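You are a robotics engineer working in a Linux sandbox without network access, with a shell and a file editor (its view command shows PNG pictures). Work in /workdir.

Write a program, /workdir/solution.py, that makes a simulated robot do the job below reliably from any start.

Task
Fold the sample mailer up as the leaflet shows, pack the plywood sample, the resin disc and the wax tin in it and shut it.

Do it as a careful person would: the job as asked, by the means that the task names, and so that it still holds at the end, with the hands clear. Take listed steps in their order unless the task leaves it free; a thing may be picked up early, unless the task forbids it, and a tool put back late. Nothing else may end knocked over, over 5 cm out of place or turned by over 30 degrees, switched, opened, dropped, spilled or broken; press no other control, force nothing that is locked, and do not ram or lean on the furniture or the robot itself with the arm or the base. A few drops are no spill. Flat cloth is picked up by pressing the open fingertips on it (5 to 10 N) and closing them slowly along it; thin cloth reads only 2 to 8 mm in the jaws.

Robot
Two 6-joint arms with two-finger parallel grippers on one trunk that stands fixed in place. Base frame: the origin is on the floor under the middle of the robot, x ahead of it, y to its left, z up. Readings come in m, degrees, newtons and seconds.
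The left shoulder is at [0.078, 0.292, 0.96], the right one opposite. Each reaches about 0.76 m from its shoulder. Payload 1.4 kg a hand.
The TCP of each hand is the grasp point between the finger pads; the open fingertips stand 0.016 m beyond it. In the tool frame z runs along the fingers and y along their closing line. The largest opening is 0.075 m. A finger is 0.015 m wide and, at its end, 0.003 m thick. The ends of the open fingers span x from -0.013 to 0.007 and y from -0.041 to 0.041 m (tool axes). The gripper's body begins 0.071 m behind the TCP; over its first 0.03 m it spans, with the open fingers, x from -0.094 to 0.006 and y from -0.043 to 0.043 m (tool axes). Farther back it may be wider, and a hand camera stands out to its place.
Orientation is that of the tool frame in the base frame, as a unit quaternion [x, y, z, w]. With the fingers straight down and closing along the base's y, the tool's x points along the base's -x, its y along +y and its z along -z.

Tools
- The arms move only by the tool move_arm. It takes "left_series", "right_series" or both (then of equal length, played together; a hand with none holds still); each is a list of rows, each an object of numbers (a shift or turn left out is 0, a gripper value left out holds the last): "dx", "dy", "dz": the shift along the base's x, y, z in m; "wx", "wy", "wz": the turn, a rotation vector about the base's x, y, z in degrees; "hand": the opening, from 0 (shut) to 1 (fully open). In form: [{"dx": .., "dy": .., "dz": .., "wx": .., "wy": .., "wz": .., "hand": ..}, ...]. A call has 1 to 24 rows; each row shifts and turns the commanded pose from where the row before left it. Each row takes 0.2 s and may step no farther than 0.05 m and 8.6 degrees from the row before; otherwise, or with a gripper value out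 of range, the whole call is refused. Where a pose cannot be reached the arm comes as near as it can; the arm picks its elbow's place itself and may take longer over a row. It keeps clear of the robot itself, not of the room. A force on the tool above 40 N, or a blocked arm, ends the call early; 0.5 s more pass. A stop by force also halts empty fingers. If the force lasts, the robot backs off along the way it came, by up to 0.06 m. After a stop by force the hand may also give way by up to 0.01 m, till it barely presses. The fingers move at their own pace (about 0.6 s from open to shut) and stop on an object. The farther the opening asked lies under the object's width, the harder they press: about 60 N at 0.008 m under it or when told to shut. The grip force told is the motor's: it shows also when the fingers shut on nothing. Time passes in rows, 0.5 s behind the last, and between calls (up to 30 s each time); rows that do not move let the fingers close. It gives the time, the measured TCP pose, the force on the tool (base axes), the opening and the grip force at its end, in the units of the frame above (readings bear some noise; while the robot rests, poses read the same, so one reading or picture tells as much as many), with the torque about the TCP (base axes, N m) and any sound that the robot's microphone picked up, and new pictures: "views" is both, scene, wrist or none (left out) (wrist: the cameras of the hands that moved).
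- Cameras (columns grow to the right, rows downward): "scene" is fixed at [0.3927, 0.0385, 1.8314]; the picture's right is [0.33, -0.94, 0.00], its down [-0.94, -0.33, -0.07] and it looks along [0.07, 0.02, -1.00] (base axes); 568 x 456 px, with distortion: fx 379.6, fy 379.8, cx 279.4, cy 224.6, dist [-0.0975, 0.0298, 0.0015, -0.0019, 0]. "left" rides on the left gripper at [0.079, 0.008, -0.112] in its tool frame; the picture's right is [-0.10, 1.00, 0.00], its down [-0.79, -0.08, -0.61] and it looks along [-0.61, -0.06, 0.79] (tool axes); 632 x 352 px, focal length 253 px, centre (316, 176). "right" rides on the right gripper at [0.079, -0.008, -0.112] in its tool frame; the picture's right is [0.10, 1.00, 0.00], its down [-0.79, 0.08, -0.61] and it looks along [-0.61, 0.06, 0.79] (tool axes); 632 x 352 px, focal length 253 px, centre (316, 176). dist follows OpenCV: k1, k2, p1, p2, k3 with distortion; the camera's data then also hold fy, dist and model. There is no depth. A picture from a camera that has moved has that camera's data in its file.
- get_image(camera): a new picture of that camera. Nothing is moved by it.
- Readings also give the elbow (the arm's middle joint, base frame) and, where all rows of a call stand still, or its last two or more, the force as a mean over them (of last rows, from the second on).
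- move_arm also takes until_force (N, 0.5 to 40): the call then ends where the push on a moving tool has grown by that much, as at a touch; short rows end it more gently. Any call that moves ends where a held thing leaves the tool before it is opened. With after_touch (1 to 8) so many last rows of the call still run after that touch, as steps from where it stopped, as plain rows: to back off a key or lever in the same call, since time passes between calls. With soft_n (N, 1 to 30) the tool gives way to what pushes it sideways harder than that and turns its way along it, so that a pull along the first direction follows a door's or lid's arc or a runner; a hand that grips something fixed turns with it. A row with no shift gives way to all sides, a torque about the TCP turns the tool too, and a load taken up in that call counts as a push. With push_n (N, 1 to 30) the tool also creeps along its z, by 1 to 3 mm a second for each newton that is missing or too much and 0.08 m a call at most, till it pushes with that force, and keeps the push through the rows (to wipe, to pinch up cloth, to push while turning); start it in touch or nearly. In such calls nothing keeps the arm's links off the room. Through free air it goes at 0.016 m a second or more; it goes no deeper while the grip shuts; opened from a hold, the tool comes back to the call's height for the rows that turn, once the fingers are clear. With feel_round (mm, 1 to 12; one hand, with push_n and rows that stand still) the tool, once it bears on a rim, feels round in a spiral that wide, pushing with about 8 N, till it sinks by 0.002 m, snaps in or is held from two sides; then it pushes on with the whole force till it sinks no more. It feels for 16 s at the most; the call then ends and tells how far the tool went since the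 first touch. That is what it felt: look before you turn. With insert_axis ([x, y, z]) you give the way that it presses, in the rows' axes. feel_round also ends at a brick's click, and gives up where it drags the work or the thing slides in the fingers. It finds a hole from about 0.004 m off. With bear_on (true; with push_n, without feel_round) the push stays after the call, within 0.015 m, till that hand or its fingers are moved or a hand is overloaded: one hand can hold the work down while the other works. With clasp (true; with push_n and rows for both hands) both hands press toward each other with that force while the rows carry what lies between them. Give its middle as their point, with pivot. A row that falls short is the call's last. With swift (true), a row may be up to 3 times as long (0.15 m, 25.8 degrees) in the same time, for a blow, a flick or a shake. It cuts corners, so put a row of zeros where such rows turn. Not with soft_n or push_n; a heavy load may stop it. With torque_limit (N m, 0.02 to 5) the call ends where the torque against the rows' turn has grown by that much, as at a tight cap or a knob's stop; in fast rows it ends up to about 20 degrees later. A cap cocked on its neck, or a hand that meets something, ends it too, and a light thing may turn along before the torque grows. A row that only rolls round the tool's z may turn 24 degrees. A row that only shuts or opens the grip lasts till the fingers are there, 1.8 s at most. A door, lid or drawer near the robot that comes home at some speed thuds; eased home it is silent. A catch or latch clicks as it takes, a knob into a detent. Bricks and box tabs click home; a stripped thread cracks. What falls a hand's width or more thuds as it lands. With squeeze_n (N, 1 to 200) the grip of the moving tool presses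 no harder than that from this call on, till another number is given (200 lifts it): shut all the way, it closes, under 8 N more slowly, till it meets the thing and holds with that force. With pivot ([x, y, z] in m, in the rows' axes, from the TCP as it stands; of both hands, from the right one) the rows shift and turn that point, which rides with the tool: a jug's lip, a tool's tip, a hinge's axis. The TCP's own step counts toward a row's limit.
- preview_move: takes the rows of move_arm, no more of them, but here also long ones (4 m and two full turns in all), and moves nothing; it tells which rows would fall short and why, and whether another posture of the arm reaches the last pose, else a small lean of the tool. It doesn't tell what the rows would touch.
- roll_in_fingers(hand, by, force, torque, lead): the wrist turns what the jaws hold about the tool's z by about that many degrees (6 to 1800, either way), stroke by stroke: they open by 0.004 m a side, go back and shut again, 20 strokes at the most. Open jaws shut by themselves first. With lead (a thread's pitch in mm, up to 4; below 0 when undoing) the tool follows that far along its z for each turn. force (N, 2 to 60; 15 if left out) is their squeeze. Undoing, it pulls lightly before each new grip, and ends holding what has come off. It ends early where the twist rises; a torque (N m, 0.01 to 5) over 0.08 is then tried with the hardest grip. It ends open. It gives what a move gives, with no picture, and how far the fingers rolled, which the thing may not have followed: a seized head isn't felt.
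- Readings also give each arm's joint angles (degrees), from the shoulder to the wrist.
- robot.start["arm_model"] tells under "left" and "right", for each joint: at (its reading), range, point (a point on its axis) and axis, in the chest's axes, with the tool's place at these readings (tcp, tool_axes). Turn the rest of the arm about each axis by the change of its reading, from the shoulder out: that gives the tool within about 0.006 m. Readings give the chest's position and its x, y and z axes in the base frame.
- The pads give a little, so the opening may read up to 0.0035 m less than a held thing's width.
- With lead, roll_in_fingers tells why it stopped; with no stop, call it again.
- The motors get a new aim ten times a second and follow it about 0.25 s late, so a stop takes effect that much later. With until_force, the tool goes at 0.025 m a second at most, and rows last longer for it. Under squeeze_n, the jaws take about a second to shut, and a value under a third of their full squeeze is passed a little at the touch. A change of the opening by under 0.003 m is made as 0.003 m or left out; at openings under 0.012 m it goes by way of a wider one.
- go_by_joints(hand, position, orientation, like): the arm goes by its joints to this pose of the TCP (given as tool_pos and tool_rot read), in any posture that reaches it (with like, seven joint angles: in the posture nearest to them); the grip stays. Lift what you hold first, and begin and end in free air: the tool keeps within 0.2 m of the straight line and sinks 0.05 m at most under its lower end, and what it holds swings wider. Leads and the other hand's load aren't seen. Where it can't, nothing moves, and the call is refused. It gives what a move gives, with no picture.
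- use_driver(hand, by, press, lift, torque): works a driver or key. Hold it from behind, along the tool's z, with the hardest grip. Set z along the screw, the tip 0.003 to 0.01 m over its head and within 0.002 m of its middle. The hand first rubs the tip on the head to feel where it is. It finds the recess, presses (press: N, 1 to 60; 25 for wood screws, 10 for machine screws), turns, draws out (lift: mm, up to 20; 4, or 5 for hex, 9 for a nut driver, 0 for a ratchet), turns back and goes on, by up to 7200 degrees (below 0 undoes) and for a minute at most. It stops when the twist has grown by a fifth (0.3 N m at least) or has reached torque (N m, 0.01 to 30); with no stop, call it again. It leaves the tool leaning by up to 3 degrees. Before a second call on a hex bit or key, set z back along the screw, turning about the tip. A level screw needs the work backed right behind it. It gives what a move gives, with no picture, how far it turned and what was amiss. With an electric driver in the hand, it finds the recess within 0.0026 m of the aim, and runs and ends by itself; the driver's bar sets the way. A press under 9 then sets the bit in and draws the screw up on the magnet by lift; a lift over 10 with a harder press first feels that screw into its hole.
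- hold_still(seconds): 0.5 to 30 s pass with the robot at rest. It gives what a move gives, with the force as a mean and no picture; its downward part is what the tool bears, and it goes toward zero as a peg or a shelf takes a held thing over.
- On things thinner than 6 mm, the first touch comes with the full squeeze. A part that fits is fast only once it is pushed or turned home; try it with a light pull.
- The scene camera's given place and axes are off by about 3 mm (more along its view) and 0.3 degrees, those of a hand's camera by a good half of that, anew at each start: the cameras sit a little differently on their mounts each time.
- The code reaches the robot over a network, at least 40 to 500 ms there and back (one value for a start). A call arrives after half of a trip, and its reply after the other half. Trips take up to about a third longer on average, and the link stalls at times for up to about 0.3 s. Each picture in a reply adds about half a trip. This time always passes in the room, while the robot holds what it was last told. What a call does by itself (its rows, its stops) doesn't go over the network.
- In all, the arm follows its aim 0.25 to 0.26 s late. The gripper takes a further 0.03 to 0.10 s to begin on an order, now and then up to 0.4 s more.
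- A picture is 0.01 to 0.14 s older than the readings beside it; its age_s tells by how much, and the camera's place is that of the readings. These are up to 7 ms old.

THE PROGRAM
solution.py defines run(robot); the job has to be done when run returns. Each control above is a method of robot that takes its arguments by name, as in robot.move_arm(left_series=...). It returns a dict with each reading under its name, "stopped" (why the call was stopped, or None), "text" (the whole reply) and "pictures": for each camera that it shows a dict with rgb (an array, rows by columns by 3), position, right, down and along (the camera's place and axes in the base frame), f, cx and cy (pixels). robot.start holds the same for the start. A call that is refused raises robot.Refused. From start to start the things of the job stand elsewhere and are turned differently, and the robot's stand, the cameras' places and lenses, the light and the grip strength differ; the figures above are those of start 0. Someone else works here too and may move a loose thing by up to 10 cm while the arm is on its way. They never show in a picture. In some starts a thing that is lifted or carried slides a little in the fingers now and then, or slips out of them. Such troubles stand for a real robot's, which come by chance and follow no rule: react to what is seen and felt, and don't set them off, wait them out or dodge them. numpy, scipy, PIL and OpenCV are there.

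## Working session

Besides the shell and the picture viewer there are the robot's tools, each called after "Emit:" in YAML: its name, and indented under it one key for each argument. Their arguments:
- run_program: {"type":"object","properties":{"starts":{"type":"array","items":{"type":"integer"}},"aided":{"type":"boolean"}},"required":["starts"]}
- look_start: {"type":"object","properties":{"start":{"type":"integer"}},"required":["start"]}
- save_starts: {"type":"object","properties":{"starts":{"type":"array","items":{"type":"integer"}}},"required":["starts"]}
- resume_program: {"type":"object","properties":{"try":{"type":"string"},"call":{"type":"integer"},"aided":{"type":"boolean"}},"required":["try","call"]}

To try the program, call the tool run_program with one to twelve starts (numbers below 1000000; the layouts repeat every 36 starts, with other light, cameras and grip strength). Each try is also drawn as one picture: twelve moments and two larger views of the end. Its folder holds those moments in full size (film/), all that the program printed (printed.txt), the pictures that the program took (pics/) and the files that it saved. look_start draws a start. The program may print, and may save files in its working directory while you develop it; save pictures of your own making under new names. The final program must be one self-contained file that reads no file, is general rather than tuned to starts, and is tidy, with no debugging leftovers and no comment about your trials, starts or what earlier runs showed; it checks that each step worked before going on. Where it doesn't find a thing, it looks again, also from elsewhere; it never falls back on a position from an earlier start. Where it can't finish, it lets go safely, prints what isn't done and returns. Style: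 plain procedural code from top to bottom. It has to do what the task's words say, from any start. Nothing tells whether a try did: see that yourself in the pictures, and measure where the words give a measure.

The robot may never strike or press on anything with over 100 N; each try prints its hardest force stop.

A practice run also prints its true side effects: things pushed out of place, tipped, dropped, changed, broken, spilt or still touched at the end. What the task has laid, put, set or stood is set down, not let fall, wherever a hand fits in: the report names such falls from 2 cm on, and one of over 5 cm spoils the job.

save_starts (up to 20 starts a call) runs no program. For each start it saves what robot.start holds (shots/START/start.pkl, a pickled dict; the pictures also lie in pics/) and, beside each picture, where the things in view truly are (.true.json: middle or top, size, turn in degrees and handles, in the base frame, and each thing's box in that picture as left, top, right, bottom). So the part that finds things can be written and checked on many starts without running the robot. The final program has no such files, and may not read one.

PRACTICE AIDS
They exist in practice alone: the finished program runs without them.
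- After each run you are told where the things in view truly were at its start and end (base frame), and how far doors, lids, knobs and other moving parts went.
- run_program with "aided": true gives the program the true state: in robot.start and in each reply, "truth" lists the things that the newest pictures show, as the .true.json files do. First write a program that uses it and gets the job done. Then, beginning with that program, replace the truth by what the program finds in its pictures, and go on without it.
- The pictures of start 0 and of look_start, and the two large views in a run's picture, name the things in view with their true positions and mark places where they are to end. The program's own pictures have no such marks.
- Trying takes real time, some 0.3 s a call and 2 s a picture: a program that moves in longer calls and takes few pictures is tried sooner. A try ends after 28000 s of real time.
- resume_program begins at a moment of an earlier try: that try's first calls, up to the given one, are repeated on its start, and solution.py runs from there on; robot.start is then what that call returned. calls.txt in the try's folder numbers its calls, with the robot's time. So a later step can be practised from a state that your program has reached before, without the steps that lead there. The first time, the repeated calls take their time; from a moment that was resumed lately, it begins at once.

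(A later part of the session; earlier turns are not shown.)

```bash
cd /workdir && wc -l src/*.py && cat build.sh exp.py f.sh
```

```text
  160 src/a_model.py
  374 src/b_see.py
  189 src/c_move.py
  138 src/d_find.py
  299 src/e_arrange.py
  445 src/f_fold.py
  103 src/g_pack.py
  111 src/h_shut.py
   32 src/y_main.py
   84 src/z_debug.py
 1935 total
#!/bin/bash
# build.sh exp.py : development build
cd /workdir; cat src/[a-y]_*.py src/z_debug.py $1 > solution.py; python3 -m py_compile solution.py && date


def experiment(robot):
    begin(robot)
    for k,stage in enumerate(STAGES):
        print('== stage',k); stage(); checkpoint()
#!/bin/bash
# f.sh RUN START FROM TO [drop-regex]: lines between two stage marks
sed -n "/== stage $3/,/== stage $4/p" runs/$1_start$2/printed.txt | sed -E "s/ (${5:-xxx})=[-0-9.~]+//g; s/np\.(float|int)64//g" | cut -c1-${W:-200}
```

```bash
cd /workdir && cat src/a_model.py src/c_move.py
```

```text
import cv2
import numpy as np
from scipy.spatial.transform import Rotation

# Lengths are in mm and angles in degrees. The mailer's own frame has its origin on the table under the middle of
# the bottom panel, x along the box (left end negative), y towards the lid and z up.
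TABLE = 740.0
CARD = 2.6
HANDS = ("left", "right")
SIDE = {"left": 1, "right": -1}
OTHER = {"left": "right", "right": "left"}
DOWN = np.diag([-1.0, 1.0, -1.0])
TIP = np.array([1.0, 0.0, 14.0])
FINGER_END = np.array([[x, y, z] for z, xs, ys in ((14, (-5, 7), (0, 2.3)), (-12, (-25.6, 7.7), (0, 6.4)))
                       for x in xs for y in ys])
RANGE = np.array([[-148, 173], [-88, 118], [16, 175], [-88, 88], [2, 178], [-118, 118]], float)
S = {}


class Trouble(Exception):
    pass


def turn(vector):
    """Rotation matrix of a rotation vector."""
    angle = np.radians(np.sqrt(np.dot(vector, vector)))
    if angle < 1e-9:
        return np.eye(3)
    x, y, z = np.radians(vector) / angle
    k = np.array([[0, -z, y], [z, 0, -x], [-y, x, 0]])
    return np.eye(3) + np.sin(angle) * k + (1 - np.cos(angle)) * k @ k


def turn_between(a, b):
    return np.degrees(Rotation.from_matrix(b @ a.T).as_rotvec())


def wrap(angle):
    return (angle + 180) % 360 - 180


def sin(angle):
    return np.sin(np.radians(angle))


def cos(angle):
    return np.cos(np.radians(angle))


# ---------------------------------------------------------------- the arms

def forward(hand, q):
    """TCP position, tool axes, and a point and the axis of each joint."""
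    s = SIDE[hand]
    points = np.array([[60, 0, 919], [80, 0, 960], [80, 0, 1224], [325, 0, 1284], [325, 0, 1210], [325, 0, 1175],
                       [281, 0, 1043.7]]) + [0, 300 * s, 0]
    axes = np.array([[0, 0, -s], [0, 1, 0], [0, 1, 0], [0, 1, 0], [s, 0, 0], [0, 0, s]], float)
    tool = DOWN
    for j, angle in enumerate(q - np.array([0, 0, 90, 90, 90, 0])):
        r = turn(axes[j] * angle)
        points[j + 1:] = points[j] + (points[j + 1:] - points[j]) @ r.T
        axes[j + 1:] = axes[j + 1:] @ r.T
        tool = r @ tool
    return points[6], tool, points[:6], axes


def inverse(hand, position, tool):
    """Joint angles for a TCP pose; the elbow comes out under its range where the pose is too far away."""
    s = SIDE[hand]
    wrist = position - tool @ [44, 0, 166.3] - [60, 300 * s, 960]
    bearing = np.degrees(np.arctan2(wrist[1], wrist[0]))
    pitch, lean, roll = Rotation.from_matrix(turn([0, 0, -bearing]) @ tool @ DOWN).as_euler("YXZ", degrees=True)
    out, up = np.hypot(wrist[0], wrist[1]) + 74 * sin(pitch) - 20, wrist[2] + 74 * cos(pitch)
    bend = np.degrees(np.arccos(np.clip((out ** 2 + up ** 2 - 264 ** 2 - 252.24 ** 2) / (2 * 264 * 252.24), -1, 1)))
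    shoulder = np.degrees(np.arctan2(out, up) - np.arctan2(252.24 * sin(bend), 264 + 252.24 * cos(bend)))
    elbow = bend + 13.76
    return np.array([-s * bearing, shoulder, elbow, 180 + pitch - shoulder - elbow, 90 + s * lean, s * roll])


def hand_hulls(opening):
    """Convex pieces of the gripper, in the tool frame."""
    sections = [(14, -5, 2.3), (-12, -25.6, 6.4), (-60, -60, 24), (-71, -80, 24)]
    pieces = [np.array([[x, y, z] for x in (-94, 6) for y in (-45, 45) for z in (-71, -101)], float)]
    for s in (1, -1):
        for pair in (sections[:2], sections[1:]):
            pieces.append(np.array([[x, s * (opening / 2 + y), z] for z, back, thick in pair
                                    for x in (back, 6) for y in (0, thick)], float))
    return pieces


# ---------------------------------------------------------------- the mailer

def die_cut():
    """Each panel's parent, a point and the axis of its crease, and its outline when flat."""
    notch = [(-11 * cos(a), -104 + 11 * sin(a)) for a in range(0, 181, 30)]
    panels = {
        "bottom": (None, None, None, [(-98.2, -46.5), (98.2, -46.5), (98.2, 46.5), (-98.2, 46.5)]),
        "front": ("bottom", (0, -46.5), (-1, 0), [(-94.8, -104), *notch, (94.8, -104), (94.8, -46.5), (-94.8, -46.5)]),
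        "back": ("bottom", (0, 46.5), (1, 0), [(-94.8, 46.5), (94.8, 46.5), (94.8, 104.5), (-94.8, 104.5)]),
        "lid": ("back", (0, 104.5), (1, 0), [(-87, 104.5), (87, 104.5), (87, 194.3), (-87, 194.3)]),
        "flap": ("lid", (0, 194.3), (1, 0), [(-81, 194.3), (81, 194.3), (81, 226), (78, 236), (71, 243), (61, 246),
                                             (-61, 246), (-71, 243), (-78, 236), (-81, 226)])}
    ear = [(94.8, 50), (135.5, 50), (135.5, 87), (112, 102), (94.8, 102)]
    wing = [(87, 107), (100, 112), (113, 121), (126, 135), (135.5, 150), (135.5, 171), (87, 187)]
    for hand in HANDS:
        s = -SIDE[hand]
        for name, parent, crease, outline in [
                ("front ear", "front", 94.8, [(x, -y) for x, y in ear[::-1]]),
                ("back ear", "back", 94.8, ear),
                ("wing", "lid", 87, wing),
                ("outer", "bottom", 98.2, [(98.2, -47.5), (156.2, -47.5), (156.2, 47.5), (98.2, 47.5)]),
                ("top", hand + " outer", 156.2, [(156.2, -44), (163.1, -44), (163.1, 44), (156.2, 44)]),
                ("inner", hand + " top", 163.1, [(163.1, -43.5), (219, -41), (219, 41), (163.1, 43.5)])]:
            panels[hand + " " + name] = (parent, (s * crease, 0), (0, -s), [(s * x, y) for x, y in outline[::s]])
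    return {name: (parent, point and np.array([*point, CARD / 2]), axis and np.array([*axis, 0.0]),
                   np.array([[x, y, CARD / 2] for x, y in outline]))
            for name, (parent, point, axis, outline) in panels.items()}


PANELS = die_cut()
CREASES = list(PANELS)[1:]


def panel_frames(angles):
    """For each panel the turn and shift that take it from flat to folded, in the mailer's frame."""
    frames = {"bottom": (np.eye(3), np.zeros(3))}
    for name in CREASES:
        parent, point, axis, _ = PANELS[name]
        r, (above, shift) = turn(axis * angles.get(name, 0.0)), frames[parent]
        frames[name] = (above @ r, above @ (point - r @ point) + shift)
    return frames


def edge_samples():
    """Points along all panels' edges, the outward direction at each, and the panel's number."""
    points, normals, owners = [], [], []
    for k, (_, _, _, outline) in enumerate(PANELS.values()):
        for a, b in zip(outline, np.roll(outline, -1, 0)):
            length = np.linalg.norm(b - a)
            count = max(1, int(length / 4))
            for i in range(count):
                points.append(a + (b - a) * (i + 0.5) / count)
                normals.append(np.array([b[1] - a[1], a[0] - b[0], 0]) / length)
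                owners.append(k)
    return np.array(points), np.array(normals), np.array(owners)


def carried_by(crease):
    """Which panels move when this crease is bent."""
    names = {crease}
    for name in CREASES:
        if PANELS[name][0] in names:
            names.add(name)
    return np.array([name in names for name in PANELS])


EDGE, EDGE_NORMAL, EDGE_PANEL = edge_samples()
CARRIED = np.array([carried_by(name)[EDGE_PANEL] for name in CREASES])


# ---------------------------------------------------------------- moving
# A pose is (TCP position, tool axes, opening), truly, in the base frame.

def take(reply):
    S["reply"] = reply
    S["clicks"] += reply["text"].count("click")
    return reply


def command_for(hand, position, tool):
    """The pose to ask for so that the hand truly gets to this one."""
    q = inverse(hand, position, tool)
    return forward(hand, q - S["x"][OFFSETS[hand]])[:2]


def aimed(hand):
    """The true pose that the hand was last sent to."""
    position, tool, opening = S["sent"][hand]
    return (*forward(hand, inverse(hand, position, tool) + S["x"][OFFSETS[hand]])[:2], opening)


def margin(hand, pose):
    """Degrees left to the nearest joint limit at this pose."""
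    q = inverse(hand, pose[0], pose[1]) - S["x"][OFFSETS[hand]]
    return min((q - RANGE[:, 0]).min(), (RANGE[:, 1] - q).min())


def move(speed=150.0, **paths):
    """Takes one hand or both through their lists of poses, in step."""
    options = {key: paths.pop(key) for key in list(paths) if key not in HANDS}
    rows = {hand: [] for hand in paths}
    for k in range(max(len(path) for path in paths.values())):
        legs, count = {}, 1.0
        for hand, path in paths.items():
            position, tool, opening = path[min(k, len(path) - 1)]
            position, tool = command_for(hand, position, tool)
            shift, spin = position - S["sent"][hand][0], turn_between(S["sent"][hand][1], tool)
            count = max(count, np.linalg.norm(shift) / (0.2 * speed), np.linalg.norm(spin) / 8.4)
            legs[hand], S["sent"][hand] = (shift, spin, opening), (position, tool, opening)
        count = int(np.ceil(count - 1e-6))
        for hand, (shift, spin, opening) in legs.items():
            values = [*(shift / count / 1000), *(spin / count), min(1.0, opening / 75)]
            rows[hand] += [dict(zip(("dx", "dy", "dz", "wx", "wy", "wz", "hand"), map(float, values)))] * count
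    for first in range(0, max(len(series) for series in rows.values()), 24):
        reply = take(S["robot"].move_arm(**{hand + "_series": series[first:first + 24]
                                            for hand, series in rows.items()}, **options))
        if reply["stopped"] or "out of reach" in reply["text"]:
            for hand in HANDS:
                S["sent"][hand] = (*read_pose(hand), S["sent"][hand][2])
            return False
    return True


def shifted(pose, shift):
    return pose[0] + shift, pose[1], pose[2]


def press(hand, force, stiffness=6.0):
    """Lowers a hand in small steps till it bears on something with this force."""
    top = aimed(hand)
    depth = 0.0
    while depth < 26:
        missing = force - lift_force(hand)
        if missing < -4 or missing < 2 and true_arm(hand)[0][2] > top[0][2] - depth + 0.8:
            return
        depth += np.clip(missing / stiffness, 1.0, 3.5)
        if not go(hand, shifted(top, [0, 0, -depth]), speed=40):
            break
    raise Trouble(f"the {hand} hand finds nothing firm to press on")


def held(heading, lean=0.0, toward=0.0):
    """Tool axes: the camera looks along heading, and the hand leans from upright towards a direction."""
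    return turn([-lean * sin(toward), lean * cos(toward), 0]) @ turn([0, 0, heading]) @ DOWN


def at(hand, tip, tool, opening=0.0, finger=0):
    """A pose given in the mailer's frame as for the right hand, mirrored for the left.

    tip is the place of the middle between the fingertips, or, with finger, of the pad's end on that side."""
    position = np.array(tip, float) - tool @ (TIP + [0, finger * opening / 2, 0])
    if hand == "left":
        position, tool = position * [-1, 1, 1], np.diag([-1.0, 1, 1]) @ tool @ np.diag([1.0, -1, 1])
    r, origin = mailer_frame()
    return origin + r @ position, r @ tool, opening


def local(hand, pose, finger=0):
    """Where the fingertip is in this pose, in the terms of at()."""
    r, origin = mailer_frame()
    side = -SIDE[hand]
    return r.T @ (pose[0] + pose[1] @ (TIP + [0, side * finger * pose[2] / 2, 0]) - origin) * [side, 1, 1]


def tip_of(hand, finger=0):
    return local(hand, (*true_arm(hand)[:2], S["reply"][hand + "_opening"] * 1000), finger)


def balls(hand, pose):
    """The hand and forearm as balls: centre and radius."""
    position, tool, _ = pose
    _, _, points, axes = forward(hand, inverse(hand, position, tool))
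    local = np.array([[-3, 0, 0, 14], [-14, 0, -40, 26], [-20, 22, -86, 30], [-20, -22, -86, 30], [-68, 22, -86, 30],
                      [-68, -22, -86, 30], [-44, 0, -130, 40], [30, 0, -125, 18], [78, 0, -120, 22]], float)
    links = [[*points[4], 45], [*(points[3] + points[4]) / 2, 45], [*(points[4] + 60 * SIDE[hand] * axes[4]), 36]]
    links += [[*(points[3] + (points[2] - points[3]) * k / 5), 45] for k in range(6)]
    return np.vstack([np.c_[position + local[:, :3] @ tool.T, local[:, 3]], links])


def apart(a, b):
    return (np.linalg.norm(a[:, None, :3] - b[:, :3], axis=2) - a[:, 3:] - b[:, 3]).min()


def reachable(hand, pose):
    """Whether the arm gets to this pose with its joints off their limits and its wrist off the chest."""
    if margin(hand, pose) < 5:
        return False
    wrist = balls(hand, pose)[:12]
    beyond = np.maximum(0, np.c_[wrist[:, 0] - 168, abs(wrist[:, 1]) - 400, abs(wrist[:, 2] - 885) - 35])
    return (np.linalg.norm(beyond, axis=1) - wrist[:, 3]).min() > 25


def go(hand, *poses, speed=150.0, **options):
    return move(speed, **{hand: list(poses)}, **options)


def finger_skin(opening):
    """Points on the surface of both fingers, in the tool frame."""
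    z = np.arange(14, -60, -1.5)
    back, thick = (np.interp(-z, (-14, 12, 60), values) for values in ((-5, -25.6, -60), (2.3, 6.4, 24)))
    return np.vstack([np.c_[back + (7 - back) * a, s * (opening / 2 + thick * b), z]
                      for a in (0, 0.33, 0.67, 1) for b in (0, 1) for s in (1, -1)])


def against(hand, panel, spot, angles, tool, gap=0.0, opening=0.0, finger=0, level=False):
    """The pose in which a finger just touches a panel's outer face, its tip opposite a spot of the flat blank.

    As in at(), all is given as for the right hand. With level, the finger is not put lower than the spot."""
    r, shift = panel_frames(angles)[panel]
    away = -r[:, 2]
    if level and away[2] < 0:
        away = away * [1, 1, 0] / np.hypot(*away[:2])
    skin, ray = finger_skin(opening), r.T @ away
    skin = [*spot, 0] + (skin[finger * skin[:, 1] >= 0] - TIP - [0, finger * opening / 2, 0]) @ (r.T @ tool).T
    backs = -skin[:, 2] / ray[2]
    corners = cv2.convexHull(PANELS[panel][3][:, :2].astype(np.float32))[:, 0]
    runs, offsets = np.roll(corners, -1, 0) - corners, (skin + backs[:, None] * ray)[:, None, :2] - corners
    inside = (runs[:, 0] * offsets[..., 1] - runs[:, 1] * offsets[..., 0] >= 0).all(1)
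    return at(hand, r @ [*spot, 0] + shift + away * (backs[inside].max(initial=0) + gap), tool, opening, finger)


def hold(hand, spot, tool, force=22):
    """Presses the card down at a spot, and keeps pressing while the other hand works."""
    for _ in range(3):
        place = at(hand, (*spot, 6), tool)[0]
        go(hand, at(hand, (*spot, 70), tool))
        may_have_slid(1, 0.5)
        look(hand)
        if np.linalg.norm(at(hand, (*spot, 6), tool)[0] - place) < 10:
            break
        let_go(hand, 40)
    go(hand, at(hand, (*spot, 6), tool))
    press(hand, force)


def wait(seconds):
    take(S["robot"].hold_still(seconds=seconds))


def lift_force(hand):
    return S["reply"][hand + "_force"][2]


def let_go(hand, rise=50.0):
    go(hand, shifted(aimed(hand), [0, 0, rise]))


def follow(hand, poses, lead=(0, 0, 0), speed=120):
    """Takes a hand through these poses against a load: each aim leads its pose by what the hand trailed before.

    Returns False, at once, where the hand is blocked."""
    lead = np.array(lead, float)
    for pose in poses:
        arrived = go(hand, shifted(pose, lead), speed=speed) or "left the tool" in S["reply"]["text"]
        miss = pose[0] - true_arm(hand)[0]
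        if not arrived or miss[2] < -7:
            return False
        lead = np.clip(lead + 0.8 * miss, [-28, -28, -7], [28, 28, 10])
    return True
```

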